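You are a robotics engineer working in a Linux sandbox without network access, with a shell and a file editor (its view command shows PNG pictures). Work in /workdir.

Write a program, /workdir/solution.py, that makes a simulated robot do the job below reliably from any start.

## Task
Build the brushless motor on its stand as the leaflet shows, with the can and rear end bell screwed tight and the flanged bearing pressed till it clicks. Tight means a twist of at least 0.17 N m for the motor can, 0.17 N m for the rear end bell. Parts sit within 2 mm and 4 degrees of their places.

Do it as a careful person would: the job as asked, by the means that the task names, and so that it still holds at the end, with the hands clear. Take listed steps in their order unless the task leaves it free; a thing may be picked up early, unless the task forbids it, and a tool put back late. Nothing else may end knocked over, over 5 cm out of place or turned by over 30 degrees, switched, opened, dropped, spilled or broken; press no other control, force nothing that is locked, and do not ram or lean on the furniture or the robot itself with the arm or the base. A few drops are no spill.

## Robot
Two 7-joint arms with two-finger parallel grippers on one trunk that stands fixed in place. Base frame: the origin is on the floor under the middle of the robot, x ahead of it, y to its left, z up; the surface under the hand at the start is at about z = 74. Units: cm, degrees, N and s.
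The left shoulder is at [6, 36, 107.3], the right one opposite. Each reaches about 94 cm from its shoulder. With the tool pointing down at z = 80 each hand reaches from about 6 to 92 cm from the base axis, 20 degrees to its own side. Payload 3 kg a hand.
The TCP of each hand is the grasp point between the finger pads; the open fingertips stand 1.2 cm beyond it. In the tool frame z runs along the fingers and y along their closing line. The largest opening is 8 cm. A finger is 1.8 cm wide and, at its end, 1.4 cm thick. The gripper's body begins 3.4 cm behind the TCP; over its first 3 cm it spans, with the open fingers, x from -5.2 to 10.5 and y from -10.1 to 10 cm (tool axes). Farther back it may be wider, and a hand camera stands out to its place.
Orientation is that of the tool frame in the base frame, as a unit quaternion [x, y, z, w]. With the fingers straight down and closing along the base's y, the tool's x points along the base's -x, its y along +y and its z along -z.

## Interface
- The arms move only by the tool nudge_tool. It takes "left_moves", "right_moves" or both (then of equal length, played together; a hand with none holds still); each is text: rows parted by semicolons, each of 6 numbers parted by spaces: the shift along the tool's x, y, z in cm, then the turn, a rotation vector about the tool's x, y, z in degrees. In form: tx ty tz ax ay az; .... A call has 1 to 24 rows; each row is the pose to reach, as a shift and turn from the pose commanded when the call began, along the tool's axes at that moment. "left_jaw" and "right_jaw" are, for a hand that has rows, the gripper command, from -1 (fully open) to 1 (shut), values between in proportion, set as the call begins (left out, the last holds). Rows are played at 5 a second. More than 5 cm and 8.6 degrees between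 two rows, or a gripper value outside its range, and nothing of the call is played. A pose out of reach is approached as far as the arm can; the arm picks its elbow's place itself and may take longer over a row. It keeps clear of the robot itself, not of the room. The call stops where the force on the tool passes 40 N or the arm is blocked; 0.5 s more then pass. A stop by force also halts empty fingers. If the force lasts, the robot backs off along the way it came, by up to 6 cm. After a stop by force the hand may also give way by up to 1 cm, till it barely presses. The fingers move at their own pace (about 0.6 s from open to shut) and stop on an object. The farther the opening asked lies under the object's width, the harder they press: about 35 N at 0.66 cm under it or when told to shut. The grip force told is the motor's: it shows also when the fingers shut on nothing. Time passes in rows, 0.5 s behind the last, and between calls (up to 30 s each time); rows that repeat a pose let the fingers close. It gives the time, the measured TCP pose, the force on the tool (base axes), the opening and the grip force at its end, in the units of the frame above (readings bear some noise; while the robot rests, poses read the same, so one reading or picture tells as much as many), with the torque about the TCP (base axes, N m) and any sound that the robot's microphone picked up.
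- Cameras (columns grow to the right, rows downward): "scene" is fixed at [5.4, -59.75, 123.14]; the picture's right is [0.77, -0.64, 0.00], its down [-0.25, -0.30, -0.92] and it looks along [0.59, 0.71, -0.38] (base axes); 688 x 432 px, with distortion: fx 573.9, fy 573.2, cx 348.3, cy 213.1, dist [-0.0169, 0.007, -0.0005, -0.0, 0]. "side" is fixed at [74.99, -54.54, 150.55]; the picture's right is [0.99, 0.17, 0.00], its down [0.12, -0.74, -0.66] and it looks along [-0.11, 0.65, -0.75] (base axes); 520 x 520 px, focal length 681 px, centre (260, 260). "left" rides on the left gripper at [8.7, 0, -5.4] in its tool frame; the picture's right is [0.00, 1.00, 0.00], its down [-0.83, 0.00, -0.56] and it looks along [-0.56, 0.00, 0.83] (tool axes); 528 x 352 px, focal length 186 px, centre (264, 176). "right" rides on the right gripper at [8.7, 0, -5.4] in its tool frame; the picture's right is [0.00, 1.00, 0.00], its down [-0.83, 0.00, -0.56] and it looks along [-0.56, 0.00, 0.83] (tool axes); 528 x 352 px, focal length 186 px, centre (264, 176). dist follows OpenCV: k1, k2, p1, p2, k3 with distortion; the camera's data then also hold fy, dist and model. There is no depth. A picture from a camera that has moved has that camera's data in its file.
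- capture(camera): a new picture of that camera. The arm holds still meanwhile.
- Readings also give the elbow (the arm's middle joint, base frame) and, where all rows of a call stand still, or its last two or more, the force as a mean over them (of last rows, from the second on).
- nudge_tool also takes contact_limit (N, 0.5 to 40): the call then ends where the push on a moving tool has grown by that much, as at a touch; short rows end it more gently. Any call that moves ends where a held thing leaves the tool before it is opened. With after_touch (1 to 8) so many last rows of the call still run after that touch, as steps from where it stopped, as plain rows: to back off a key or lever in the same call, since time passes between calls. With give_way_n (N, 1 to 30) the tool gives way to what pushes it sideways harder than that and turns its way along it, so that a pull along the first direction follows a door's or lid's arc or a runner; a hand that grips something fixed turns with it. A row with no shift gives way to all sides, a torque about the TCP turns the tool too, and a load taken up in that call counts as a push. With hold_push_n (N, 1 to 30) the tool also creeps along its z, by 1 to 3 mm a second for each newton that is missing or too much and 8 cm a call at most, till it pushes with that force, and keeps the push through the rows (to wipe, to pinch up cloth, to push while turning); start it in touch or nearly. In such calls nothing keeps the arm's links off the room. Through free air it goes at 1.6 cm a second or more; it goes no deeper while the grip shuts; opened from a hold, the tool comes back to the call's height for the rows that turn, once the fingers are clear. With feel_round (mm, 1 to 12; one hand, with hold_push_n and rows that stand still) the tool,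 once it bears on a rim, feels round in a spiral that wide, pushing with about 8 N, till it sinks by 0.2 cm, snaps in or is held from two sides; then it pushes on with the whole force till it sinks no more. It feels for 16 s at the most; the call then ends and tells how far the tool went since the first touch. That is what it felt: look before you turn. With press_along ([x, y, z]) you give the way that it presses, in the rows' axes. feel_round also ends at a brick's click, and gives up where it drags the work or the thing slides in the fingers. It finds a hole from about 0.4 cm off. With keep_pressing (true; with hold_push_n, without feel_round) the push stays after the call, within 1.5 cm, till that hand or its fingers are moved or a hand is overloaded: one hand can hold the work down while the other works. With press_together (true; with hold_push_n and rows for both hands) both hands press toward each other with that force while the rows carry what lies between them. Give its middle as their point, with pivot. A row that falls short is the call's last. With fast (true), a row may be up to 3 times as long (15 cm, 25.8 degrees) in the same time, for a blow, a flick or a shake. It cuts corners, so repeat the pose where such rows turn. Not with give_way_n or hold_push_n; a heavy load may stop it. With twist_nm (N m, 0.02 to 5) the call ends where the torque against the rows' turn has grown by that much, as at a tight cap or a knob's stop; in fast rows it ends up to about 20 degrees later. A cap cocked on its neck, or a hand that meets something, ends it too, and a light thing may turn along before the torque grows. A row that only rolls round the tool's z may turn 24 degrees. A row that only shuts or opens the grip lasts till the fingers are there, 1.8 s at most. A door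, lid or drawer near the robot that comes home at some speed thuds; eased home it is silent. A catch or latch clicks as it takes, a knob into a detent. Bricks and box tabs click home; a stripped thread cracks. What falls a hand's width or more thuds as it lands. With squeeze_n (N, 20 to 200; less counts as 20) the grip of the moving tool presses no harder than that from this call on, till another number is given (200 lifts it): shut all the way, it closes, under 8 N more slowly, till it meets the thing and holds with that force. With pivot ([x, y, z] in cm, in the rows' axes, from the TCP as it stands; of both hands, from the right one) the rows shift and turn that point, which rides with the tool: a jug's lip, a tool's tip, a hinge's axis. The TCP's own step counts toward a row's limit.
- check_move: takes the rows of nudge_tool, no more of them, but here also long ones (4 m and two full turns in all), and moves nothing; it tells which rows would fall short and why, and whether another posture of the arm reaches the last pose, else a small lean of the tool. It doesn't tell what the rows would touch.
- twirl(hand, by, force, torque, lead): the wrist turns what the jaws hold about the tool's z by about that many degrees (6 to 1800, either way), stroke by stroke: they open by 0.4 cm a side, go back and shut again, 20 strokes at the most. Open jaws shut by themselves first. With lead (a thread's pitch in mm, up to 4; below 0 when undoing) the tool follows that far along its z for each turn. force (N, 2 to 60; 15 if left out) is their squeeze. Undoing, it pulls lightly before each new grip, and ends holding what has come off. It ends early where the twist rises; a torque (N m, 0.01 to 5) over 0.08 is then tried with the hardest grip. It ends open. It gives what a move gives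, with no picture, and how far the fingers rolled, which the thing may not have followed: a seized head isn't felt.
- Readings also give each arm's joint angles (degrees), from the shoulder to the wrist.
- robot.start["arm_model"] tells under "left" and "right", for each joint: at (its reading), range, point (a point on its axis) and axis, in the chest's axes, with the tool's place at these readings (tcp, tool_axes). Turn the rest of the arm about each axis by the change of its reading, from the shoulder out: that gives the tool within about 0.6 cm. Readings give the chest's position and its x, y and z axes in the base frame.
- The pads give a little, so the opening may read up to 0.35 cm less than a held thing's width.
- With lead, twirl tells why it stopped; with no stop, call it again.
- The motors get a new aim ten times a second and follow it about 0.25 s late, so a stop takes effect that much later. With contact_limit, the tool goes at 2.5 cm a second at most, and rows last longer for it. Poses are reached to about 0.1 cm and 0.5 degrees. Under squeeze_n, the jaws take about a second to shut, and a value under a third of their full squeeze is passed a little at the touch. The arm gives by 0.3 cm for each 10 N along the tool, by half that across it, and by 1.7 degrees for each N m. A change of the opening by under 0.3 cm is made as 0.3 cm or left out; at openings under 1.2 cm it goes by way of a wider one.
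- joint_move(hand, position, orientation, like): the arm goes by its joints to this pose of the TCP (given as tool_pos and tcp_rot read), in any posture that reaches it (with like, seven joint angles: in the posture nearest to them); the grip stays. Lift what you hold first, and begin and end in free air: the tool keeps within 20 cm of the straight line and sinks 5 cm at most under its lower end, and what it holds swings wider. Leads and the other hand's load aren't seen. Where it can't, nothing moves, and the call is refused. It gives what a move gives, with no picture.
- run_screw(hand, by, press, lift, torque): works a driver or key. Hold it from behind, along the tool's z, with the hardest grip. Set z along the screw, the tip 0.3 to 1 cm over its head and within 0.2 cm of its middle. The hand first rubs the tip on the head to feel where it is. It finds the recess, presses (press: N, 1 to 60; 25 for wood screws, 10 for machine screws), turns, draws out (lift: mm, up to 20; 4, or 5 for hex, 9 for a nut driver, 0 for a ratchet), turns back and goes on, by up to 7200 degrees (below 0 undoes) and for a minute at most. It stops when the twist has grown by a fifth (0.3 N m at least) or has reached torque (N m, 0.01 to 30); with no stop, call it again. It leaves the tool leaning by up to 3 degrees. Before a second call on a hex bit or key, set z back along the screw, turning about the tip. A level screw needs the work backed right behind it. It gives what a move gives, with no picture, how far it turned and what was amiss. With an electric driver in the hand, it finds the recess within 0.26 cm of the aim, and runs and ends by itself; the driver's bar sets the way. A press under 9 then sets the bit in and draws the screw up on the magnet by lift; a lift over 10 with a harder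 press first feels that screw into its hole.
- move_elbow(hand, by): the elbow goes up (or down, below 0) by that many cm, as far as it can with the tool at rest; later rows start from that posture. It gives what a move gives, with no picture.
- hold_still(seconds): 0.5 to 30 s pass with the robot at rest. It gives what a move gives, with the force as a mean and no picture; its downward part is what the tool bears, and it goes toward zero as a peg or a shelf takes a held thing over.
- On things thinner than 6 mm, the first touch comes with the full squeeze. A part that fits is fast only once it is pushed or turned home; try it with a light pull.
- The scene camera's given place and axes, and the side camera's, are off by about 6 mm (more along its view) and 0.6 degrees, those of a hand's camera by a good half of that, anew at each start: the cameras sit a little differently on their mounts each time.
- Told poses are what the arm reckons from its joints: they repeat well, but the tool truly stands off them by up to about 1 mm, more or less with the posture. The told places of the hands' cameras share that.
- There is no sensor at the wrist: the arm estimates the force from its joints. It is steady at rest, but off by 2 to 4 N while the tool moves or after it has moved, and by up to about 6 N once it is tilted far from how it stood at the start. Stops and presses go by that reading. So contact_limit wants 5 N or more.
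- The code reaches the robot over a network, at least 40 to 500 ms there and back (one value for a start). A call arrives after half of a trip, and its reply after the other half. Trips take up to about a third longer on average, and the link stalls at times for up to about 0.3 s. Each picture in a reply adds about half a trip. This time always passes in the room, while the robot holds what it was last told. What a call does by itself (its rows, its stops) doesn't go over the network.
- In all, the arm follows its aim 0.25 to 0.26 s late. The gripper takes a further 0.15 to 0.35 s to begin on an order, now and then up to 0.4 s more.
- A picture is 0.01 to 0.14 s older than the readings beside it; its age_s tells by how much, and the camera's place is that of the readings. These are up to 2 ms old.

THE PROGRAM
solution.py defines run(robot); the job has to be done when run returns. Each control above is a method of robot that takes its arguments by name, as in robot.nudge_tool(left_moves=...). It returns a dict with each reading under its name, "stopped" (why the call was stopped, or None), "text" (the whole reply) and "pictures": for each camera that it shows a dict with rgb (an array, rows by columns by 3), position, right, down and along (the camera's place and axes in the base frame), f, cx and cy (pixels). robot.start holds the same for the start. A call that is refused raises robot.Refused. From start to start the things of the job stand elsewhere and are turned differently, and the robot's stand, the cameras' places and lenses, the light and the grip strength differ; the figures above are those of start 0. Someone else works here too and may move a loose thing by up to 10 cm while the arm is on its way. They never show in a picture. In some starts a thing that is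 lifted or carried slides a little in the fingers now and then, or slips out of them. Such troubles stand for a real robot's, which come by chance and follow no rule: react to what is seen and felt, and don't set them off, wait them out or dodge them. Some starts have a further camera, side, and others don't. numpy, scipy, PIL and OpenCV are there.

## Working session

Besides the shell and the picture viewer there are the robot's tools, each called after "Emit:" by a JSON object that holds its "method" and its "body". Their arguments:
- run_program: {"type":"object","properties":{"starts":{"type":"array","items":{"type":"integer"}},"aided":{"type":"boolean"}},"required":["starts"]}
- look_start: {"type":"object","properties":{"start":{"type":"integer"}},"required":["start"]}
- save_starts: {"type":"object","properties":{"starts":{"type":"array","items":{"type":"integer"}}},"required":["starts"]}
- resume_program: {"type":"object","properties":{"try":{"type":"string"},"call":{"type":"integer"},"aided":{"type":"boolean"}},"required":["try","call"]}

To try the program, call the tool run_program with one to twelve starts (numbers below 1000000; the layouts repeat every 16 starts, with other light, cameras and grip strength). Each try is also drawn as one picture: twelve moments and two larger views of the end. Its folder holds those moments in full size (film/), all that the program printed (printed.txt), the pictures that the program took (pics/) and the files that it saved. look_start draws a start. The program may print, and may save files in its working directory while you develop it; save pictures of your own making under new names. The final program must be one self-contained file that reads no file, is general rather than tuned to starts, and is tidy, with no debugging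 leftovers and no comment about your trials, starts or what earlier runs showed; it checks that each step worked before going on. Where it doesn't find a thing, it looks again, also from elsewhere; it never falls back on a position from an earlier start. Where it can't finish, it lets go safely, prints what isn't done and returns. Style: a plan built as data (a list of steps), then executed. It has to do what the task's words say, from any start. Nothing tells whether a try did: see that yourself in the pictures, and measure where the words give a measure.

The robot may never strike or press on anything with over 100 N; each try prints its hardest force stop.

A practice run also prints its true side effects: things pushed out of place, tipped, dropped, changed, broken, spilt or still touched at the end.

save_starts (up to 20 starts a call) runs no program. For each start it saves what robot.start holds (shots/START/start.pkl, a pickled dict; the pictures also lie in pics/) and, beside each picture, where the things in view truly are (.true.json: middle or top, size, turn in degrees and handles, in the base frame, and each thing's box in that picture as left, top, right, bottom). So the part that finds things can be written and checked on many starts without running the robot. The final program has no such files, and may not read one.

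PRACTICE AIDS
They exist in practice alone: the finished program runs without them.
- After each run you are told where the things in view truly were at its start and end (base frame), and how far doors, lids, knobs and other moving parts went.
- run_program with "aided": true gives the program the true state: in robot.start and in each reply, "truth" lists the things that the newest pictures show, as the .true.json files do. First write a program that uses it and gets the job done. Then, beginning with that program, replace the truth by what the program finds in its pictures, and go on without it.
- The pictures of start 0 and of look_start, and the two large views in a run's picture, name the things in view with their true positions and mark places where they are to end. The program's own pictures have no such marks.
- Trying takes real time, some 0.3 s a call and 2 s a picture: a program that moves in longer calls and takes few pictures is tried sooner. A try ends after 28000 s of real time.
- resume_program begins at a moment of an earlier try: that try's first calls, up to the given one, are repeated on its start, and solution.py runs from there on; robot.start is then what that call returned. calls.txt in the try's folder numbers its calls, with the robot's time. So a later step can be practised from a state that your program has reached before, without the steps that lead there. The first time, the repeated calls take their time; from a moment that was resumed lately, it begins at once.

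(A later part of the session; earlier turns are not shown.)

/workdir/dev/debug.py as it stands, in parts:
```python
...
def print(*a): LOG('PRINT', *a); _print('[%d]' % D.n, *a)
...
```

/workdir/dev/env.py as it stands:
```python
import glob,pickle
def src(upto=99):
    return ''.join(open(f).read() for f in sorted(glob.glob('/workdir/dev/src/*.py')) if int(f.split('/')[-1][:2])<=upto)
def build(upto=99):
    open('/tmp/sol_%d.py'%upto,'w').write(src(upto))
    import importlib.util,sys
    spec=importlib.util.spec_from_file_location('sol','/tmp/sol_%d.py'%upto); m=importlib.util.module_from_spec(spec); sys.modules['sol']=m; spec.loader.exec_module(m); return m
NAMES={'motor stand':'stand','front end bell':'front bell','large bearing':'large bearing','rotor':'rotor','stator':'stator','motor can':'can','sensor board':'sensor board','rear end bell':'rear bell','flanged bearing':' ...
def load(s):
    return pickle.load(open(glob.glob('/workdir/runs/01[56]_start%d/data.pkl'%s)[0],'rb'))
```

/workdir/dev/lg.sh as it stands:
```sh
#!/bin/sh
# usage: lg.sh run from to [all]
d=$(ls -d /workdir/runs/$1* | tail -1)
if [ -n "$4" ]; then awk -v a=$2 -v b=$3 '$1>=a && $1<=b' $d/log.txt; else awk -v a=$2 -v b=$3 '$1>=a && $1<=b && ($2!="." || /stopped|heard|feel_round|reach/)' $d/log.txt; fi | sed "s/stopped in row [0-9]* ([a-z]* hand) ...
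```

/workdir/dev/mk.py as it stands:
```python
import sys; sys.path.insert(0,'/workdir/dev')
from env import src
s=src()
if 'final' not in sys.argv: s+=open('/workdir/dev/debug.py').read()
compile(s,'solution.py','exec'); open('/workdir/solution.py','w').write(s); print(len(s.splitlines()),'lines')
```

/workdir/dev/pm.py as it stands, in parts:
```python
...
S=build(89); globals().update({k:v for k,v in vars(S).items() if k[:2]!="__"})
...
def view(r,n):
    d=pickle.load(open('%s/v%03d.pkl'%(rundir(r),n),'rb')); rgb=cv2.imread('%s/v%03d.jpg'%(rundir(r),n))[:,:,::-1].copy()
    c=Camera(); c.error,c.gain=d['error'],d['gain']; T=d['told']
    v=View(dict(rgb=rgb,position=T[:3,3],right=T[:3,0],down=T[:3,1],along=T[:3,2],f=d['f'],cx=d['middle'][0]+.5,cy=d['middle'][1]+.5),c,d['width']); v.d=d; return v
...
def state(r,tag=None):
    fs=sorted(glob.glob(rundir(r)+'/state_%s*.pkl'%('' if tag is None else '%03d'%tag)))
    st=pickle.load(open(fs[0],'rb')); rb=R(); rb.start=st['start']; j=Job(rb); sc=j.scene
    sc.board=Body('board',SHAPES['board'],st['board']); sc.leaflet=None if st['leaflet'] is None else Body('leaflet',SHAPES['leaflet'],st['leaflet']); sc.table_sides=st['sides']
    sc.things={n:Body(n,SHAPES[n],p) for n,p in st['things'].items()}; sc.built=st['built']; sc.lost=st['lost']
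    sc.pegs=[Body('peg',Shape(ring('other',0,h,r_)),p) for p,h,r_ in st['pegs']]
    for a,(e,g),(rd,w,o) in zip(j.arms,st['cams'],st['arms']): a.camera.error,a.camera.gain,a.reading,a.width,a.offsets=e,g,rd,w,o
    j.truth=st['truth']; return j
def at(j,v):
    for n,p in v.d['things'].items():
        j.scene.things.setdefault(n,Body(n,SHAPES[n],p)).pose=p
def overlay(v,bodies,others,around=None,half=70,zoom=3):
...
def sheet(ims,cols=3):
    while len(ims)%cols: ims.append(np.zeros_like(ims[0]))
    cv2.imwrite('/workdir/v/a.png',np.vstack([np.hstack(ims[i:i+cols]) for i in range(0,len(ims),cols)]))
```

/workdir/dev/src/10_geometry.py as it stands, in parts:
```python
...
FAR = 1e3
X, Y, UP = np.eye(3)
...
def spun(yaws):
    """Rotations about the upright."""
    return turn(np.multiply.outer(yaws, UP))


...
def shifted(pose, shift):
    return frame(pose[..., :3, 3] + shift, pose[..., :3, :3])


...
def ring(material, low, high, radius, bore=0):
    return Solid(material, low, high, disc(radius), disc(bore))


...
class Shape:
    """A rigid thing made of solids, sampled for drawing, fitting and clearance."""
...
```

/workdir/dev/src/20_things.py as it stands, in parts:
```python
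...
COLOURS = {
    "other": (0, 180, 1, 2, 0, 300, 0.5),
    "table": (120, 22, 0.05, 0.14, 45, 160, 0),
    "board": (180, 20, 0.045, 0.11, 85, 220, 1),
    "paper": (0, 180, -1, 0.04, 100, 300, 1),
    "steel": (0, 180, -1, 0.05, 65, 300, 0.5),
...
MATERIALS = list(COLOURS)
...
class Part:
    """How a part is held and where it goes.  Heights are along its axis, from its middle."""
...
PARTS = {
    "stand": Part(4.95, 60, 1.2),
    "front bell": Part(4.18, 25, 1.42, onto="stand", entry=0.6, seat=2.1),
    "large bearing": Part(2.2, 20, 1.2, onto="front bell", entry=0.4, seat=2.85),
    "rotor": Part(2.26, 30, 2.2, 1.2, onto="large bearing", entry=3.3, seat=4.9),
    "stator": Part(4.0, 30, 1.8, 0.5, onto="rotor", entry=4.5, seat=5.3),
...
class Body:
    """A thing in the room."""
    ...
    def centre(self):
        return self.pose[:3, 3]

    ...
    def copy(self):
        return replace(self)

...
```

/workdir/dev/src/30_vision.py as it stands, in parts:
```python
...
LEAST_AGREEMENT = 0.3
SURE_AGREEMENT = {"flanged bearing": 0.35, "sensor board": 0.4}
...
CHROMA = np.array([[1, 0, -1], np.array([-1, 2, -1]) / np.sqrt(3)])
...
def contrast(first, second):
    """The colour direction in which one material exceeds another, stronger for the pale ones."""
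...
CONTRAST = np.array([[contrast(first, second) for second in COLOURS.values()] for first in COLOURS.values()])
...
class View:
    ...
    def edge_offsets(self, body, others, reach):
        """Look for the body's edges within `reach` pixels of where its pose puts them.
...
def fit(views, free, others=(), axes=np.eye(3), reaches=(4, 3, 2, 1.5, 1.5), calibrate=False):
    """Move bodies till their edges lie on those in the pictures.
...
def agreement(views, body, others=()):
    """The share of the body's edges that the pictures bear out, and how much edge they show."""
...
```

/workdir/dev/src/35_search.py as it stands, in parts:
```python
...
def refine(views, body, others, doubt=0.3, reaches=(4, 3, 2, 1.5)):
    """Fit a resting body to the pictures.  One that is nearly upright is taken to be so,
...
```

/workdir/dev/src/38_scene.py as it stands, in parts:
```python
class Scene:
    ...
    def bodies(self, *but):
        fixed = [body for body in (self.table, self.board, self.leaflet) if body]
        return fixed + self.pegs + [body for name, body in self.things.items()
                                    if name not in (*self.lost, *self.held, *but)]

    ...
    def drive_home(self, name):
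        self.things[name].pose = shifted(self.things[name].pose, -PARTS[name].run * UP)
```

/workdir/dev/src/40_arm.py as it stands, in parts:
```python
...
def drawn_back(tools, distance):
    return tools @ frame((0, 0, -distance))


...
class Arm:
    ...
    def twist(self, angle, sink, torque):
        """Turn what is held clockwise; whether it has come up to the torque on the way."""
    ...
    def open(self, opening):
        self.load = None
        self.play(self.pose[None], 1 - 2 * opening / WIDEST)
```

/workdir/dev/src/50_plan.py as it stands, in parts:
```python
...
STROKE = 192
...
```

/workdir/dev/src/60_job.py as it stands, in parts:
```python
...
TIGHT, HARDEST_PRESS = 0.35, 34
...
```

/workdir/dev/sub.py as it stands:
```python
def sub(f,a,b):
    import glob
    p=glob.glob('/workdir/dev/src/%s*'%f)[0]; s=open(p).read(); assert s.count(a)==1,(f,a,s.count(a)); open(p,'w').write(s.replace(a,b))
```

View /workdir/v/a.png

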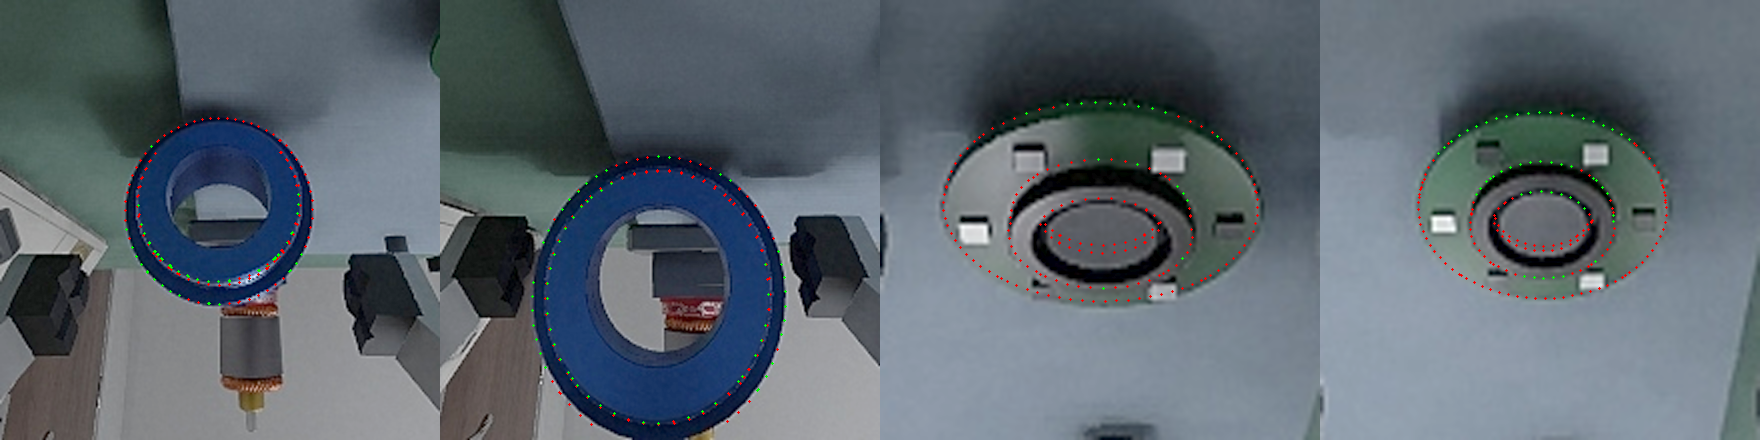

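```bash
W=140 /workdir/dev/lg.sh 023 156 205 | grep -v "^[0-9]* =====" | sed 's/\[[0-9./, ]*\]$//' | cut -c1-130; W=130 /workdir/dev/lg.sh 023 246 265 all | sed 's/\[[0-9./, ]*\]$//'; W=130 /workdir/dev/lg.sh 023 420 465 all | grep -E "twist|rows 1 \{\}|SEAT|TOUCH|heard"
```

```text
159 sight True can est [ 60.74 -15.18 77.3 ] tilt 89.9 ERR [0.04 0.22 0. ] tt 90 
161 sight True can est [ 60.72 -15.18 77.32] tilt 89.9 ERR [0.02 0.22 0.02] tt 90 
163 sight True can est [ 60.73 -15.22 77.32] tilt 90.0 ERR [0.03 0.18 0.02] tt 90 
168 load can est [ 49.79 -14.73 80.38] tilt 0.8 ERR [-0.11 0.17 -0.22] tt 0 hold [-1.07 -0.01 0.55] 
172 . r rows 6 {cl: 6} [49.9, -14.98, 79.02] f [0.9, -0.3, -1.2] mz 0.1 w 4.94 TOUCH; 
175 sight True can est [ 49.84 -14.85 77.93] tilt 0.0 ERR [-0.06 0.15 0.03] tt 0 
175 PICK can right pitch 0 lean 0 to [57.97 0.51 82.8 ] True
177 sight True can est [ 49.9 -14.88 77.93] tilt 0.0 ERR [0. 0.12 0.03] tt 0 
179 sight True can est [ 49.9 -14.87 77.93] tilt 0.0 ERR [0. 0.13 0.03] tt 0 
181 sight True can est [ 49.89 -14.87 77.92] tilt 0.0 ERR [-0.01 0.13 0.02] tt 0 
186 motor True stator est [57.97 0.69 82.04] tilt 0.0 ERR [-0.03 0.19 0.04] tt 0 
186 load can est [58.05 0.44 93.91] tilt 1.0 ERR [-0.05 0.04 0.01] tt 0 hold [0.01 0.01 1.96] 
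188 motor True stator est [57.97 0.68 82.03] tilt 0.0 ERR [-0.03 0.18 0.03] tt 0 
188 load can est [57.97 0.73 90.74] tilt 0.2 ERR [-0.03 0.13 0.04] tt 1 hold [0.02 0.01 1.98] 
191 . r rows 24 {cl: 6} [58.03, 0.7, 84.42] f [1.9, -2.3, -1.1] mz -0.05 w 4.94 TOUCH; 
194 motor True stator est [57.99 0.67 82.04] tilt 0.0 ERR [-0.01 0.07 0.04] tt 0 
194 SEATED True can est [57.99 0.67 82.39] tilt 0.0 ERR [-0.01 0.07 -0.01] tt 0 [0.71/153] 
196 motor True can est [57.93 0.69 82.34] tilt 0.0 ERR [-0.07 0.09 -0.06] tt 0 
198 motor True can est [57.93 0.7 82.32] tilt 0.0 ERR [-0.07 0.1 -0.08] tt 0 
200 motor True can est [57.95 0.7 82.34] tilt 0.0 ERR [-0.05 0.1 -0.06] tt 0 
246 . r rows 1 {} [58.08, 0.68, 84.17] f [2.1, -0.6, -2.1] mz -0.09 w 4.94 
247 . r rows 1 {} [58.08, 0.68, 84.17] f [2.3, -2.2, -2.1] mz -0.08 w 4.94 
248 . r rows 1 {} [58.09, 0.67, 84.17] f [3.1, -0.2, -1.2] mz 0.08 w 4.94 
249 . r rows 1 {} [58.09, 0.67, 84.17] f [3.0, -0.6, -1.6] mz 0.15 w 4.94 
250 . r rows 1 {} [58.09, 0.67, 84.17] f [2.4, -1.1, -2.9] mz 0.22 w 4.94 
251 . r rows 1 {} [58.09, 0.67, 84.17] f [2.0, -2.5, -2.5] mz 0.22 w 4.94 
252 . r rows 1 {} [58.09, 0.67, 84.17] f [1.7, -1.0, -1.2] mz 0.16 w 4.94 
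253 . r rows 1 {} [58.08, 0.67, 84.16] f [2.1, -0.6, -1.1] mz 0.3 w 4.94 
254 . r rows 1 {right_jaw: -0.7} [58.08, 0.67, 84.16] f [1.9, -0.7, -1.1] mz 0.01 w 6.84 
255 . r rows 18 {} [58.13, 0.69, 84.24] f [1.2, -0.7, -1.6] mz -0.08 w 6.84 
256 motor True can est [58.13 0.71 82.15] tilt 0.0 ERR [0.03 0.11 0.05] tt 0 [0.13/102, 0.35/19, 0.00/0, 0.16/46, 0.00/0, 0.61/174
257 . r rows 1 {squeeze_n: 60, right_jaw: 1} [58.12, 0.66, 84.26] f [1.0, -0.7, -1.6] mz -0.09 w 4.94 
258 . r rows 24 {twist_nm: 0.24} [58.11, 0.65, 84.26] f [1.0, -0.9, -1.6] mz -0.07 w 4.91 the torque grew by the amount asked; the
259 . r rows 1 {} [58.1, 0.64, 84.26] f [1.1, -0.3, -1.2] mz 0.02 w 4.94 
260 . r rows 1 {} [58.1, 0.64, 84.26] f [1.5, -0.9, -0.5] mz -0.02 w 4.94 
261 . r rows 1 {} [58.11, 0.64, 84.26] f [2.9, -1.5, -1.3] mz 0.24 w 4.94 
262 . r rows 1 {} [58.1, 0.64, 84.26] f [2.5, -1.9, -3.4] mz 0.35 w 4.94 
263 . r rows 1 {} [58.08, 0.64, 84.26] f [3.9, -0.7, -1.5] mz 0.57 w 4.91 
264 . r rows 1 {right_jaw: -0.7} [58.08, 0.64, 84.26] f [4.0, -0.9, -2.0] mz -0.05 w 6.81 
265 . r rows 4 {} [58.1, 0.62, 90.27] f [1.3, -0.5, -2.4] mz -0.13 w 6.81 
265 ===== put_in sensor board cpu 65
265 PICK sensor board right pitch 0 lean 0 to [58.13 0.71 85.62] True
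426 . l rows 24 {twist_nm: 0.24} [57.95, 0.63, 86.31] f [0.0, 0.5, 0.1] mz -0.05 w 4.94 the torque grew by the amount asked; the c
427 . l rows 1 {} [57.98, 0.61, 86.28] f [1.3, -1.2, 0.1] mz -0.03 w 4.94 
428 . l rows 1 {} [57.99, 0.61, 86.28] f [0.4, -1.0, -0.1] mz 0.19 w 4.94 
429 . l rows 1 {} [58.0, 0.61, 86.28] f [-0.3, -1.3, -1.1] mz 0.26 w 4.94 
430 . l rows 1 {} [57.98, 0.65, 86.29] f [2.6, -2.8, -0.8] mz 0.4 w 4.94 
446 . l rows 5 {cl: 6} [58.01, 0.51, 87.75] f [-0.3, -0.7, 1.1] mz -0.02 w 1.79 TOUCH; 
449 SEATED True flanged bearing est [57.92 0.46 86.57] tilt 0.0 ERR [-0.08 -0.14 -0.03] tt 0 [0.76/199] [58.0, 0.6, 86.6]
454 . l rows 5 {cl: 6} [58.09, 0.53, 88.16] f [-0.3, -0.2, -0.8] mz 0.02 w 0.0 TOUCH; 
455 . l rows 1 {} [58.09, 0.52, 88.15] f [-0.6, -0.2, 1.3] mz 0.02 w 0.0 
456 . l rows 1 {} [58.1, 0.52, 88.14] f [-1.2, 0.1, 3.6] mz 0.02 w 0.0 
457 . l rows 1 {} [58.12, 0.5, 88.14] f [-2.8, 0.9, 7.8] mz 0.02 w 0.0 
458 . l rows 1 {} [58.1, 0.52, 88.13] f [-1.6, -0.3, 8.9] mz 0.04 w 0.0 
459 . l rows 1 {} [58.13, 0.5, 88.13] f [-3.1, 0.4, 12.1] mz 0.02 w 0.0 
460 . l rows 1 {} [58.12, 0.51, 88.12] f [-2.1, 0.1, 13.6] mz 0.01 w 0.0 
461 . l rows 1 {} [58.12, 0.5, 88.12] f [-2.5, 0.4, 15.6] mz 0.01 w 0.0 
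462 . l rows 1 {} [58.13, 0.5, 88.11] f [-3.1, 0.6, 17.6] mz 0.01 w 0.0 
463 . l rows 1 {} [58.14, 0.47, 88.03] f [-4.6, 2.3, 20.0] mz 0.05 w 0.0 heard: snap
```

```bash
cd /workdir/dev; python - <<'EOF'
from sub import sub
sub('38','''    def drive_home(self, name):
        self.things[name].pose = shifted(self.things[name].pose, -PARTS[name].run * UP)
''','''    def sink(self, name, by=FAR):
        """Note that a part has gone deeper, at the most till it is home."""
        body, part = self.things[name], PARTS[name]
        left = body.centre[2] - (self.things["stand"].centre[2] + part.seat - part.run)
        body.pose = shifted(body.pose, -min(by, left) * UP)
''')
sub('60','''        sunk = 0
''','')
sub('60','arm.twist(STROKE, 0.12 * (sunk < part.run), TIGHT)','arm.twist(STROKE, 2 * LEAD * STROKE / 360, TIGHT)')
sub('60','''            sunk = min(sunk + 0.05, part.run)
''','''            self.scene.sink(name, LEAD * STROKE / 360)
''')
sub('60','''        self.scene.drive_home(name)
        arm.move''','''        self.scene.sink(name)
        arm.move''')
sub('60','self.scene.drive_home(name)','self.scene.sink(name)')
sub('60','TIGHT, HARDEST_PRESS = 0.35, 34','LEAD, TIGHT, HARDEST_PRESS = 0.1, 0.35, 34')
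sub('60','for _ in range(12):\n            if arm.clicked','for _ in range(18):\n            if arm.clicked')
sub('60','drawn_back(arm.pose, -0.12)','drawn_back(arm.pose, -0.15)')
sub('40','for _ in range(8):','for _ in range(12):')
sub('40','spun([2])','spun([2.5])')
sub('20','''Part(4.0, 20, 0.9, onto="can", entry=1.4, seat=8.72)''','''Part(4.0, 20, 0.95, onto="can", entry=1.4, seat=8.75, slack=0.42)''')
sub('38','share > SURE_AGREEMENT.get(name, 0.5) and length > 15','share > LEAST_AGREEMENT and length > 15')
sub('30','''SURE_AGREEMENT = {"flanged bearing": 0.35, "sensor board": 0.4}
''','')
sub('20','ring("blue", -3.15, 2.55, 2.5),','ring("blue", -3.15, 2.55, 2.5, 2.08),')
EOF
python mk.py; cat all9.sh; sed -n 1,40p t9.py
```

```text
1743 lines
export OMP_NUM_THREADS=1 OPENBLAS_NUM_THREADS=1; (python t9.py $1 0 1 2 3 4 5 6 7 > /tmp/o1 2>&1 & sleep 1; python t9.py $1 8 9 10 11 12 13 14 15 > /tmp/o2 2>&1; wait); cat /tmp/o1 /tmp/o2
from vt import *
import sys,time
np.set_printoptions(precision=2,suppress=True,linewidth=200)
tags=sys.argv[1].split(',')
for s in map(int,sys.argv[2:]):
    d=load(s); cams,V=mkviews(d,tags); TT={}
    for v in d['views']: TT.update({NAMES.get(t['name'],t['name']):t for t in v['truth']})
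    TT.update({NAMES.get(t['name'],t['name']):t for t in d['start']['truth']})
    t0=time.time()
    over=[v for v in V if v.tag=='over']
    for v in over:
        v.camera.gain=np.float32(FINGER_COLOUR/v.colour_at(placed(v.tool,grid([1.05],[-5.4,-5.25,-5.1,5.1,5.25,5.4],[-3,-2.9,-2.8]))))
    board=find_board(over); table=Body('table',SHAPES['table'],frame((60,0,74)))
    for v in V:
        if v.tag=='A': v.camera.gain=np.float32(BOARD_COLOUR/v.colour_at(placed(board.pose,grid(range(-12,6),range(-19,20),[0]))))
    fit(V,[([board],[1,1,.05,.05,.05,3])],[table],reaches=(10,8,6,4,3,2),calibrate=True)
    ev=Evidence(V); leaf=find_leaflet(ev,board); ev.confine(ev.table_sides()); t=TT['motor leaflet']
    yw=heading(leaf.pose[:3,1])-90
    print(s,'board',board.centre[:2]-TT['board']['centre'][:2],'leaflet',(leaf.centre+9.65*turn(yw*UP)[:,0])[:2]-t['centre'][:2],round(yw-t['yaw']-90,1),'t %.1f'%(time.time()-t0))
    ev.screen(leaf); B={}
    for n in MARKS:
        if n not in VIVID: ev.explain(leaf)
        b=find(ev,n,[table,board,leaf,*B.values()])
        if b: B[n]=b; ev.explain(b)
        else: print('   MISSING',n)
    t1=time.time()
    fit(V,[([board],[1,1,.05,.05,.05,3])]+[([b],[.3]*3+([.01,.01,4] if abs(b.axis[2])>.9999 else [5]*3)) for b in B.values()],[table,leaf],reaches=(3,2,1.5),calibrate=True)
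    out=''
    for n,b in B.items():
        t=TT[n]; e=b.centre-t['centre']; tilt=angle_between(b.axis,UP); sh,ln=agreement(V,b,[table,board,leaf,*B.values()])
        ye=wrapped(heading(b.pose[:3,0])-t['yaw'],180) if n in KEYED else 0
        if n=='stator': tilt=min(tilt,180-tilt)
        bad=abs(e).max()>.25 or abs(tilt-t['tilt'])>4 or abs(ye)>3
        if bad or sh<.5: print('   ',n,e,'tilt %.0f/%.0f yaw %.1f agree %.2f %d'%(tilt,t['tilt'],ye,sh,ln),'BAD' if bad else '')
        out+=' %.2f'%abs(e).max()
    print('   ',out,'t %.1f %.1f'%(t1-t0,time.time()-t1),flush=True)
    pickle.dump(({n:b.pose for n,b in {**B,'board':board,'leaflet':leaf}.items()},{h:(c.error,c.gain) for h,c in cams.items()}),open('/tmp/found%d.pkl'%s,'wb'))
```

Emit:
{"method": "run_program", "body": {"starts": [3,4,6,7], "aided": true}}

```text
start 3: the program ran to its end; ended at 901 s after 488 calls; force stops 0; side effects: none; picture: runs/024_start3/film.png
truly, at the start (base frame, cm): motor stand middle [59.5, -8.0, 76.7], turned 56.0 degrees; front end bell middle [59.0, 2.5, 75.6], turned 9.0 degrees; large bearing middle [77.6, 27.1, 75.7], turned -89.0 degrees; rotor middle [68.2, 19.5, 79.8], turned -89.0 degrees; stator middle [65.8, 30.3, 77.2], turned 140.0 degrees; sensor board middle [78.0, -6.9, 75.9], turned -89.0 degrees; motor can middle [60.9, 13.5, 77.3], turned 135.0 degrees; rear end bell middle [85.2, -9.2, 75.4], turned 0.0 degrees; flanged bearing middle [68.5, -7.0, 75.7], turned -89.0 degrees; blue parts board middle [70.3, 10.0, 75.6], turned -89.0 degrees
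truly, at the end (base frame, cm): motor stand middle [59.8, -8.3, 76.7], turned 52.0 degrees; front end bell middle [59.8, -8.3, 78.8], turned 51.0 degrees; large bearing middle [59.8, -8.3, 79.5], turned -96.0 degrees; rotor middle [59.8, -8.3, 81.6], turned -97.0 degrees; stator middle [59.8, -8.3, 82.0], turned 132.0 degrees; sensor board middle [59.8, -8.3, 85.5], turned -97.0 degrees; motor can middle [59.8, -8.3, 82.1], turned -136.0 degrees; rear end bell middle [59.8, -8.3, 85.5], turned -40.0 degrees; flanged bearing middle [59.8, -8.3, 86.5], turned -96.0 degrees
[33] Trouble: the front bell slipped out of the fingers
[59] Trouble: the front bell slipped out of the fingers
[403] Trouble: the left arm did not get where it was going
[424] Trouble: the left arm did not get where it was going
[444] Trouble: the left arm did not get where it was going
[464] Trouble: the left arm did not get where it was going
[486] Trouble: the left arm did not get where it was going
[488] Not done: press the flanged bearing till it clicks; take the hands away

start 4: the program ran to its end; ended at 812 s after 443 calls; force stops 0; side effects: none; picture: runs/024_start4/film.png
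truly, at the start (base frame, cm): motor stand middle [50.2, -9.0, 76.7], turned -77.0 degrees; front end bell middle [73.9, 18.1, 75.6], turned -136.0 degrees; large bearing middle [67.7, 25.2, 75.7], turned -91.0 degrees; rotor middle [58.1, 17.8, 79.8], turned -91.0 degrees; stator middle [49.9, 27.0, 77.2], turned 116.0 degrees; sensor board middle [67.3, -8.8, 75.9], turned -91.0 degrees; motor can middle [76.3, 23.5, 76.9], turned -78.0 degrees; rear end bell middle [75.3, 6.7, 75.4], turned -116.0 degrees; flanged bearing middle [57.8, -8.7, 75.7], turned -91.0 degrees; blue parts board middle [60.0, 8.2, 75.6], turned -91.0 degrees
truly, at the end (base frame, cm): motor stand middle [50.2, -9.1, 76.7], turned -78.0 degrees; front end bell middle [50.2, -9.1, 78.8], turned -80.0 degrees; large bearing middle [50.1, -9.1, 79.5], turned -91.0 degrees; rotor middle [50.1, -9.1, 81.6], turned -86.0 degrees; stator middle [50.1, -9.1, 82.0], turned 115.0 degrees; sensor board middle [50.1, -9.1, 85.5], turned -96.0 degrees; motor can middle [50.2, -9.1, 82.1], turned -26.0 degrees; rear end bell middle [50.2, -9.1, 85.5], turned -152.0 degrees; flanged bearing middle [50.2, -9.1, 86.5], turned -98.0 degrees
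[244] Trouble: the sensor board is not where it was
[443] The motor is built.

start 6: the program ran to its end; ended at 1066 s after 576 calls; force stops 0; side effects: none; picture: runs/024_start6/film.png
truly, at the start (base frame, cm): motor stand middle [66.6, -1.3, 76.7], turned 11.0 degrees; front end bell middle [57.0, -7.5, 75.6], turned -176.0 degrees; large bearing middle [74.0, 14.8, 75.7], turned -90.0 degrees; rotor middle [64.4, 7.4, 79.8], turned -90.0 degrees; stator middle [82.7, -7.8, 76.0], turned 89.0 degrees; sensor board middle [73.7, -19.2, 75.9], turned -90.0 degrees; motor can middle [56.8, 4.9, 77.3], turned -83.0 degrees; rear end bell middle [60.7, 15.7, 75.7], turned -35.0 degrees; flanged bearing middle [64.2, -19.1, 75.7], turned -90.0 degrees; blue parts board middle [66.3, -2.1, 75.6], turned -90.0 degrees
truly, at the end (base frame, cm): motor stand middle [67.0, -1.1, 76.7], turned 11.0 degrees; front end bell middle [67.0, -1.1, 78.8], turned -172.0 degrees; large bearing middle [67.0, -1.1, 79.5], turned -90.0 degrees; rotor middle [67.0, -1.1, 81.6], turned -92.0 degrees; stator middle [67.1, -1.2, 82.0], turned 35.0 degrees; sensor board middle [67.0, -1.1, 85.5], turned -92.0 degrees; motor can middle [67.0, -1.1, 82.1], turned 151.0 degrees; rear end bell middle [67.0, -1.1, 85.5], turned -42.0 degrees; flanged bearing middle [67.0, -1.1, 86.5], turned -92.0 degrees
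[306] Trouble: the sensor board is not where it was
[490] Trouble: the right arm did not get where it was going
[512] Trouble: the right arm did not get where it was going
[532] Trouble: the right arm did not get where it was going
[554] Trouble: the right arm did not get where it was going
[575] Trouble: the right arm did not get where it was going
[576] Not done: press the flanged bearing till it clicks; take the hands away

start 7: the program ran to its end; ended at 1102 s after 531 calls; force stops 0; side effects: none; picture: runs/024_start7/film.png
truly, at the start (base frame, cm): motor stand middle [80.2, -6.2, 76.7], turned -140.0 degrees; front end bell middle [60.6, -3.7, 75.6], turned 180.0 degrees; large bearing middle [76.2, 15.2, 75.7], turned -90.0 degrees; rotor middle [66.7, 7.7, 79.8], turned -90.0 degrees; stator middle [84.1, 14.8, 76.9], turned 100.0 degrees; sensor board middle [76.2, -18.8, 75.9], turned -90.0 degrees; motor can middle [58.3, 6.9, 77.3], turned -16.0 degrees; rear end bell middle [67.6, -2.3, 75.7], turned 174.0 degrees; flanged bearing middle [66.7, -18.8, 75.7], turned -90.0 degrees; blue parts board middle [68.7, -1.8, 75.6], turned -90.0 degrees
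truly, at the end (base frame, cm): motor stand middle [77.0, -8.2, 76.7], turned -141.0 degrees; front end bell middle [77.0, -8.2, 78.8], turned -143.0 degrees; large bearing middle [77.1, -8.2, 79.5], turned -87.0 degrees; rotor middle [77.1, -8.2, 81.6], turned -89.0 degrees; stator middle [77.0, -8.2, 82.0], turned -72.0 degrees; sensor board middle [77.1, -8.2, 85.5], turned -97.0 degrees; motor can middle [77.0, -8.2, 82.1], turned -85.0 degrees; rear end bell middle [77.0, -8.2, 85.5], turned 173.0 degrees; flanged bearing middle [77.0, -8.2, 86.5], turned -84.0 degrees
[122] Trouble: the stator is not where it was
[441] Trouble: the right arm did not get where it was going
[463] Trouble: the right arm did not get where it was going
[485] Trouble: the right arm did not get where it was going
[507] Trouble: the right arm did not get where it was going
[530] Trouble: the right arm did not get where it was going
[531] Not done: press the flanged bearing till it clicks; take the hands away
```

```bash
cd /workdir; W=190 dev/lg.sh 024_start3 398 403 all; echo; W=220 dev/lg.sh 024_start3 25 34 all;  W=220 dev/lg.sh 024_start3 55 60 all; for s in 3 4 6 7; do echo S$s; grep -E "feel_round" runs/024_start$s/log.txt | cut -c1-20 | tr '\n' ' '; grep -E "sight False|motor False|LOST" runs/024_start$s/log.txt | cut -c1-130; done
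```

```text
398 . l rows 1 {} [59.54, -8.02, 88.06] f [0.9, 0.4, 13.6] mz -0.03 w 0.0 
399 . l rows 1 {} [59.55, -8.04, 88.05] f [-0.4, 1.7, 17.3] mz -0.02 w 0.0 
400 . l rows 1 {} [59.55, -8.05, 88.04] f [-0.7, 2.3, 19.0] mz -0.03 w 0.0 
401 . l rows 1 {} [59.56, -8.07, 88.03] f [-1.8, 3.3, 22.5] mz -0.03 w 0.0 
402 . l rows 1 {} [59.51, -8.03, 87.95] f [-3.1, 3.8, 23.2] mz -0.02 w 0.01 heard: snap
403 . l rows 3 {} [59.44, -7.93, 92.67] f [0.2, 0.1, 0.7] mz 0.13 w 0.0 
403 PRINT Trouble: the left arm did not get where it was going
403 ===== recover cpu 86
403 ===== press flanged bearing cpu 86

25 sight True front bell est [59.05 2.62 75.6 ] tilt 0.0 ERR [ 0.05 0.12 -0. ] tt 0 [0.89/266]
26 . l rows 6 {cl: 8} [58.94, 2.49, 80.02] f [2.3, 0.5, 0.6] mz 0.02 w 6.01 
27 sight True front bell est [59.05 2.62 75.59] tilt 0.0 ERR [ 0.05 0.12 -0.01] tt 0 [0.92/231]
28 . l rows 7 {cl: 8} [59.08, 2.51, 76.97] f [1.3, -0.9, 2.0] mz 0.07 w 6.01 
29 sight True front bell est [59.04 2.62 75.59] tilt 0.0 ERR [ 0.04 0.12 -0.01] tt 0 [0.95/222]
30 . l rows 2 {} [59.01, 2.52, 77.01] f [1.5, -0.6, 1.9] mz 0.05 w 6.01 
31 . l rows 1 {squeeze_n: 25, left_jaw: 1} [58.99, 2.56, 77.02] f [1.4, -0.5, 2.0] mz 0.05 w 4.0 
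32 . l rows 4 {} [58.93, 2.57, 78.98] f [1.1, -0.2, -1.0] mz -0.15 w 4.0 
33 . l rows 11 {} [59.11, -0.53, 84.85] f [1.2, 0.9, 1.8] mz -0.04 w 0.85 the held thing left the tool; the commanded pose is now the measured one
33 PRINT Trouble: the front bell slipped out of the fingers
33 ===== recover cpu 29
33 LOST front bell
34 . l rows 1 {left_jaw: 0.49} [59.1, -0.53, 84.85] f [1.2, 1.0, 1.6] mz -0.05 w 2.0 
55 . r rows 7 {cl: 8} [58.98, 1.17, 77.0] f [-0.5, -0.3, 2.9] mz 0.1 w 6.01 
56 sight True front bell est [59. 1.13 75.59] tilt 0.0 ERR [ 0. -0.07 -0.01] tt 0 [0.88/235]
57 . r rows 1 {squeeze_n: 25, right_jaw: 1} [58.98, 1.17, 77.02] f [-0.7, -0.2, 2.8] mz 0.06 w 4.06 
58 . r rows 4 {} [58.97, 1.11, 79.01] f [-0.4, 0.0, -1.3] mz 0.02 w 4.06 
59 . r rows 10 {} [59.17, -2.05, 84.76] f [-1.7, 0.2, 1.9] mz -0.02 w 1.85 the held thing left the tool; the commanded pose is now the measured one
59 PRINT Trouble: the front bell slipped out of the fingers
59 ===== recover cpu 37
59 LOST front bell
60 . r rows 1 {right_jaw: 0.24} [59.16, -2.03, 84.78] f [-0.9, -0.4, 1.3] mz 0.06 w 3.06 
S3
33 LOST front bell
59 LOST front bell
S4
49 LOST can
244 sight False sensor board est [67.31 -8.8  75.91] tilt 0.0 ERR [ 0.01 -0.    0.01] true tilt 0 ['0.26/200']
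244 LOST sensor board
S6
198 LOST stand
306 sight False sensor board est [ 73.61 -19.28  75.9 ] tilt 0.0 ERR [-0.09 -0.08  0.  ] true tilt 0 ['0.25/209']
306 LOST sensor board
S7
229   . r rows 3 {'h 122 sight False stator est [84.08 14.94 76.87] tilt 18.2 ERR [ 1.08 -9.26  0.87] true tilt 90 ['0.02/223']
122 LOST stator
```

```bash
cat > /workdir/dev/t13.py <<'EOF'
from pm import *
import re,collections
if len(sys.argv)>1 and sys.argv[1]=='B':
    def contrast2(first,second):
        def tint(colour):
            hue, latitude, saturation = colour[:3]
            direction = np.array([np.cos(np.radians(hue)), np.sin(np.radians(hue))]) @ CHROMA / np.sqrt(2)
            return direction * (latitude < 180) * (1.7 if saturation < 0.05 else 1)
        G=COLOURS['green']
        if first is G and second[-1] is not None: return 1.5*tint(first)+0.25*(-0.5 if second[-1]>0.2 else 0.7 if second[-1]<-1.5 else 0)
        if second is G and first[-1] is not None: return -contrast2(second,first)
        return contrast(first,second)
    S.CONTRAST[:]=np.array([[contrast2(a,b) for b in COLOURS.values()] for a in COLOURS.values()])
good=collections.defaultdict(list); bad=collections.defaultdict(list); rng=np.random.default_rng(0)
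for d in sorted(glob.glob('/workdir/runs/02[3-9]*')):
    r=os.path.basename(d); j=state(r); sc=j.scene
    for l in open(d+'/log.txt'):
        m=re.match(r'(\d+) sight (\w+) (.*) est',l)
        if not m or (len(sys.argv)>2 and m[3] not in sys.argv[2:]): continue
        v=view(r,int(m[1])); at(j,v); name=m[3]; b=sc.things[name]; o=sc.bodies(name)
        if np.linalg.norm(b.centre-v.d['truth'][name]['centre'])>1: continue
        t=b.copy(); refine([v],t,o,doubt=.2,reaches=(6,4,2,1.5)); good[name].append(agreement([v],t,o)[0])
        t=b.copy(); t.pose=shifted(t.pose,spun(rng.uniform(0,360))[:,0]*rng.uniform(1,5)); refine([v],t,o,doubt=.2,reaches=(6,4,2,1.5))
        a=agreement([v],t,o)
        if a[1]>15 and np.linalg.norm(t.centre-b.centre)>.5: bad[name].append(a[0])
for n in good: print(n,len(good[n]),'good',np.sort(good[n])[:4],'median %.2f'%np.median(good[n]),'bad',np.sort(bad[n])[-4:])
EOF
cd /workdir/dev; export OMP_NUM_THREADS=1; python t13.py A > /tmp/o1 & sleep 2; python t13.py B "sensor board"; wait; cat /tmp/o1
```

```text
sensor board 24 good [0.3  0.31 0.44 0.49] median 0.70 bad [0.2  0.22 0.23 0.25]
front bell 21 good [0.77 0.77 0.8  0.83] median 0.86 bad [0.13 0.13 0.21 0.43]
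large bearing 19 good [0.69 0.69 0.71 0.72] median 0.74 bad [0.14 0.14 0.15 0.26]
rotor 15 good [0.74 0.76 0.78 0.8 ] median 0.83 bad [0.11 0.11 0.17 0.27]
stator 23 good [0.51 0.56 0.57 0.59] median 0.70 bad [0.12 0.18 0.19 0.19]
can 49 good [0.29 0.33 0.38 0.39] median 0.59 bad [0.19 0.28 0.4  0.43]
sensor board 24 good [0.12 0.19 0.23 0.26] median 0.43 bad [0.14 0.14 0.15 0.2 ]
rear bell 23 good [0.8  0.82 0.84 0.88] median 0.96 bad [0.24 0.32 0.44 0.66]
flanged bearing 19 good [0.33 0.4  0.47 0.47] median 0.59 bad [0.11 0.14 0.16 0.21]
```

```bash
cd /workdir/dev; python - <<'EOF'
from sub import sub
sub('30','''def contrast(first, second):
    """The colour direction in which one material exceeds another, stronger for the pale ones."""
    def tint(colour):
        hue, latitude, saturation = colour[:3]
        direction = np.array([np.cos(np.radians(hue)), np.sin(np.radians(hue))]) @ CHROMA / np.sqrt(2)
        return direction * (latitude < 180) * (1.7 if saturation < 0.05 else 1)
    if first[-1] is None or second[-1] is None:
        return tint(first) * (first[-1] is None) - tint(second) * (second[-1] is None)
    if abs(first[-1] - second[-1]) > 0.6:
        return np.full(3, 0.25 * np.sign(first[-1] - second[-1]))
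    return tint(first) - tint(second)


CONTRAST = np.array([[contrast(first, second) for second in COLOURS.values()] for first in COLOURS.values()])
''','''def contrast(first, second):
    """The colour direction in which one material exceeds another, stronger for the pale ones."""
    def tint(material):
        hue, latitude = COLOURS[material][:2]
        direction = np.array([np.cos(np.radians(hue)), np.sin(np.radians(hue))]) @ CHROMA / np.sqrt(2)
        return direction * (latitude < 180) * (1.6 if material in PALE else 1)
    tones = [COLOURS[material][-1] for material in (first, second)]
    if None in tones:
        return tint(first) * (tones[0] is None) - tint(second) * (tones[1] is None)
    if abs(tones[0] - tones[1]) > 0.6:
        return np.full(3, 0.25 * np.sign(tones[0] - tones[1])) + tint(first) * (first in PALE) - tint(second) * (second in PALE)
    return tint(first) - tint(second)


CONTRAST = np.array([[contrast(first, second) for second in MATERIALS] for first in MATERIALS])
''')
sub('20','''MATERIALS = list(COLOURS)
''','''MATERIALS = list(COLOURS)
PALE = ("green", "teal")
''')
sub('20','30, 130, None),' if 0 else '''"green": (107, 16, 0.16, 1, 15, 130, None)''','''"green": (107, 16, 0.16, 1, 15, 130, -0.7)''')
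EOF
python t13.py A "sensor board"
cat > /tmp/a.py <<'EOF'
import sys,re; sys.path.insert(0,'/workdir/dev')
from pm import *
ims=[]
for name,half,z,k in (('sensor board',50,4,4),('can',100,2,4),('flanged bearing',25,8,4)):
  L=[]
  for d in sorted(glob.glob('/workdir/runs/02[3-9]*')):
    for l in open(d+'/log.txt'):
        m=re.match(r"(\d+) sight (\w+) (.*) est.*'([\d.]+)/",l)
        if m and m[3]==name: L.append((float(m[4]),os.path.basename(d),int(m[1])))
  seen=set()
  for sh,r,n in sorted(L):
    if r in seen or len(seen)>=k: continue
    seen.add(r); j=state(r); sc=j.scene; v=view(r,n); at(j,v); b=sc.things[name]
    ims.append(overlay(v,[b],sc.bodies(),half=half,zoom=z)); ims[-1]=(255*(ims[-1]/255.)**.7).astype(np.uint8)
sheet(ims,4)
EOF
python /tmp/a.py
```

```text
sensor board 24 good [0.35 0.37 0.38 0.38] median 0.71 bad [0.22 0.23 0.25 0.28]
```

View /workdir/v/a.png

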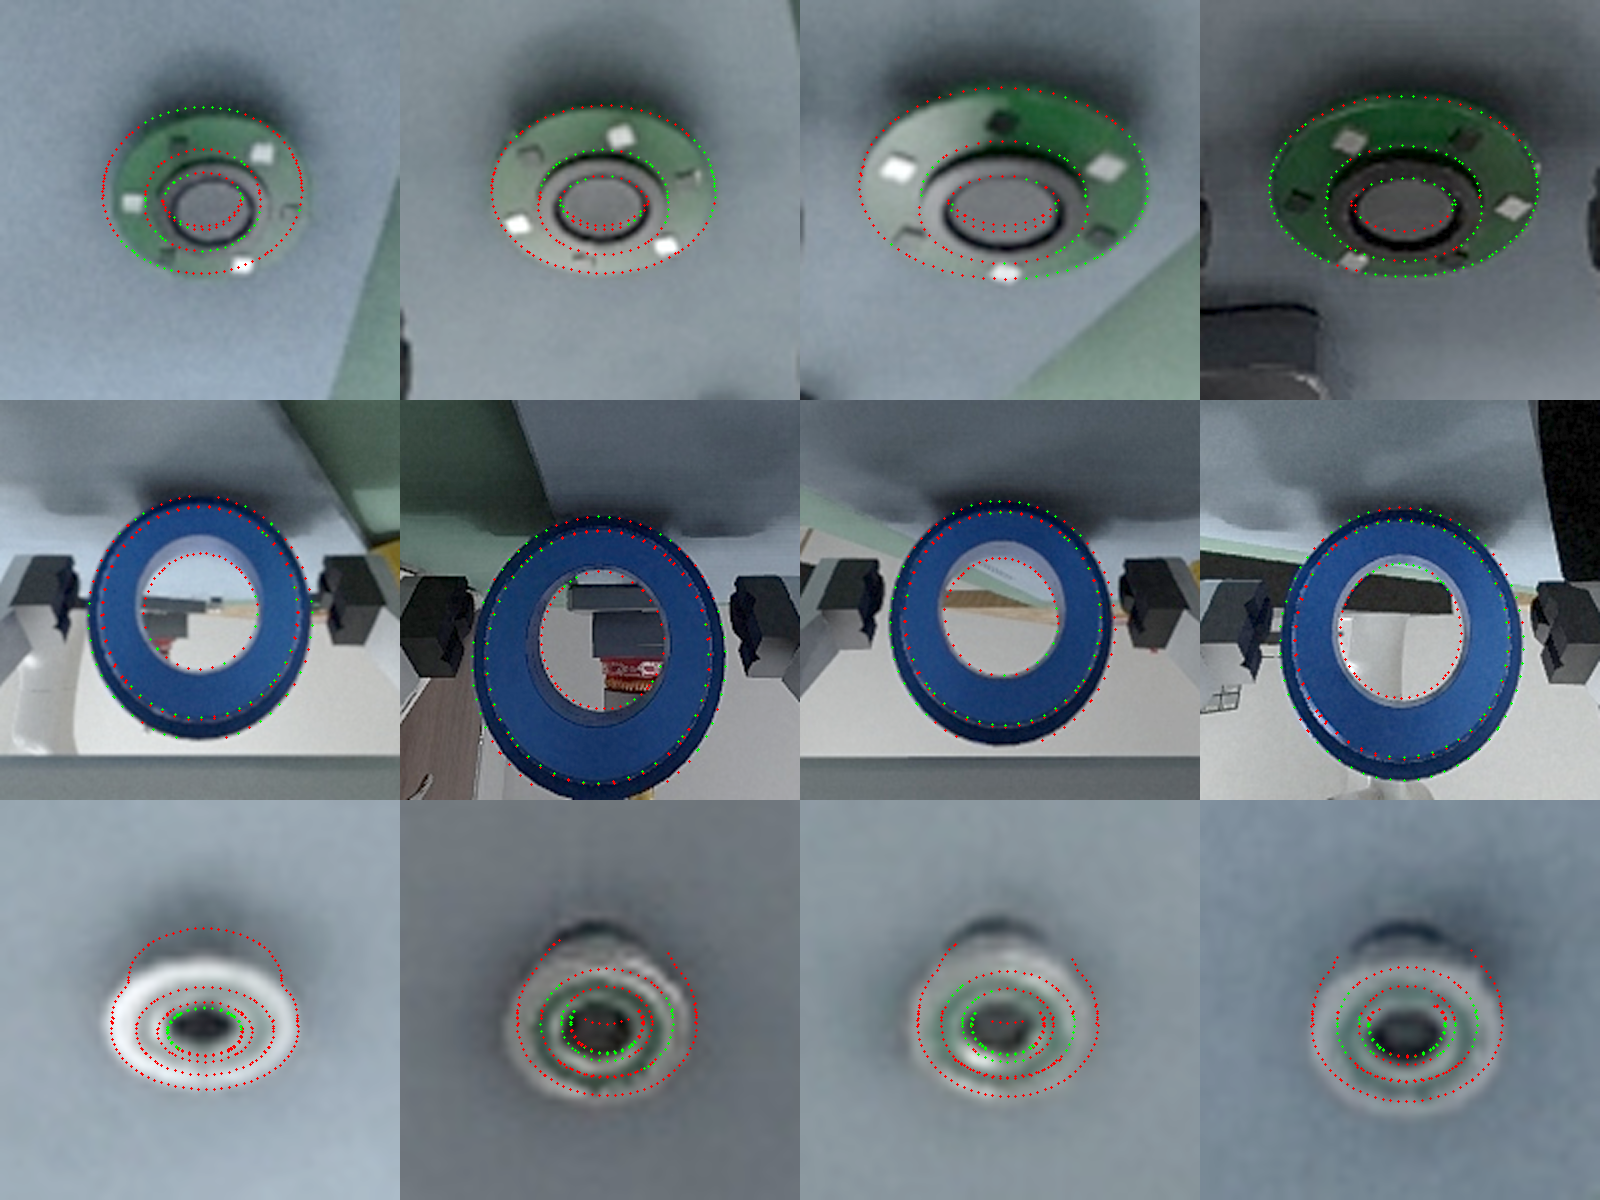

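```bash
cat > /workdir/dev/t14.py <<'EOF'
from pm import *
import re,collections
def groups(name):
    G=[]
    for d in sorted(glob.glob('/workdir/runs/02[3-9]*')):
        r=os.path.basename(d); j=state(r); sc=j.scene; last=-9
        for l in open(d+'/log.txt'):
            m=re.match(r'(\d+) sight (\w+) (.*) est',l)
            if not m or m[3]!=name: continue
            v=view(r,int(m[1])); at(j,v); b=sc.things[name]
            if np.linalg.norm(b.centre-v.d['truth'][name]['centre'])>1: continue
            if int(m[1])-last>2: G.append([[],None,None])
            last=int(m[1]); G[-1][0].append(v); G[-1][1]=b.pose; G[-1][2]=[x.copy() for x in sc.bodies(name)]
    return [g for g in G if len(g[0])==3]
def score(G,name,shape):
    out=[];z=[]
    for V,p,o in G:
        b=Body(name,shape,p); fit(V,[([b],[.3,.3,.3,.01,.01,.01])],o,reaches=(3,2,1.5)); s=0;t=0
        for v in V:
            _,_,off,ln,cl=v.edge_offsets(b,o,2); s+=(ln*np.sqrt(cl)*np.exp(-(off/.6)**2)).sum(); t+=ln.sum()
        out.append(s/t); z.append(b.centre[2]-V[0].d['truth'][name]['centre'][2])
    return np.mean(out),np.mean(z)
def search(name,make,p,steps):
    G=groups(name)[:6]; p=np.array(p,float); best=score(G,name,make(*p)); print(len(G),p,best)
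    for it in range(2):
        for i,st in enumerate(steps):
            for sg in (1,-1):
                ok=False
                while True:
                    q=p.copy(); q[i]+=sg*st/(1+it); s=score(G,name,make(*q))
                    if s[0]>best[0]+.001: p,best,ok=q,s,True
                    else: break
                if ok: break
        print(p.round(3).tolist(),best,flush=True)
if sys.argv[1]=='s':
    search('sensor board',lambda t,h,R,r,b:Shape(ring("green",-0.25,-0.25+t,R,b),ring("black",-0.25+t,h-.01,r,b),ring("dark",h-.01,h,r,b),spacing=.2),[.12,.25,1.995,1.14,.8],[.04,.05,.02,.03,.03])
else:
    search('can',lambda b,i,lo:Shape(ring("blue",-3.15,2.55,2.5,i),ring("steel",2.6,3.05,2.08,2.03),ring("blue",lo,3.15,2.03,b),ring("blue",2.5,2.55,2.2,2.0)),[1.3,2.08,2.55],[.06,.06,.2])
EOF
cd /workdir/dev; export OMP_NUM_THREADS=1; python t14.py c > /tmp/o1 & sleep 2; python t14.py s; wait; cat /tmp/o1
```

```text
6 [0.12 0.25 2.   1.14 0.8 ] (np.float64(0.42421842261262355), np.float64(0.10859885891622885))
[0.16, 0.25, 1.995, 1.14, 0.86] (np.float64(0.4809475767995295), np.float64(0.060802518105286175))
[0.2, 0.25, 1.985, 1.125, 0.86] (np.float64(0.5015874486163346), np.float64(0.07021148033391948))
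6 [1.3  2.08 2.55] (np.float64(0.34867997248017635), np.float64(-0.02775104059895739))
[1.3, 2.14, 2.55] (np.float64(0.37122432843019065), np.float64(-0.02767155245758346))
[1.3, 2.17, 2.55] (np.float64(0.37780806723548355), np.float64(-0.027533844060473694))
```

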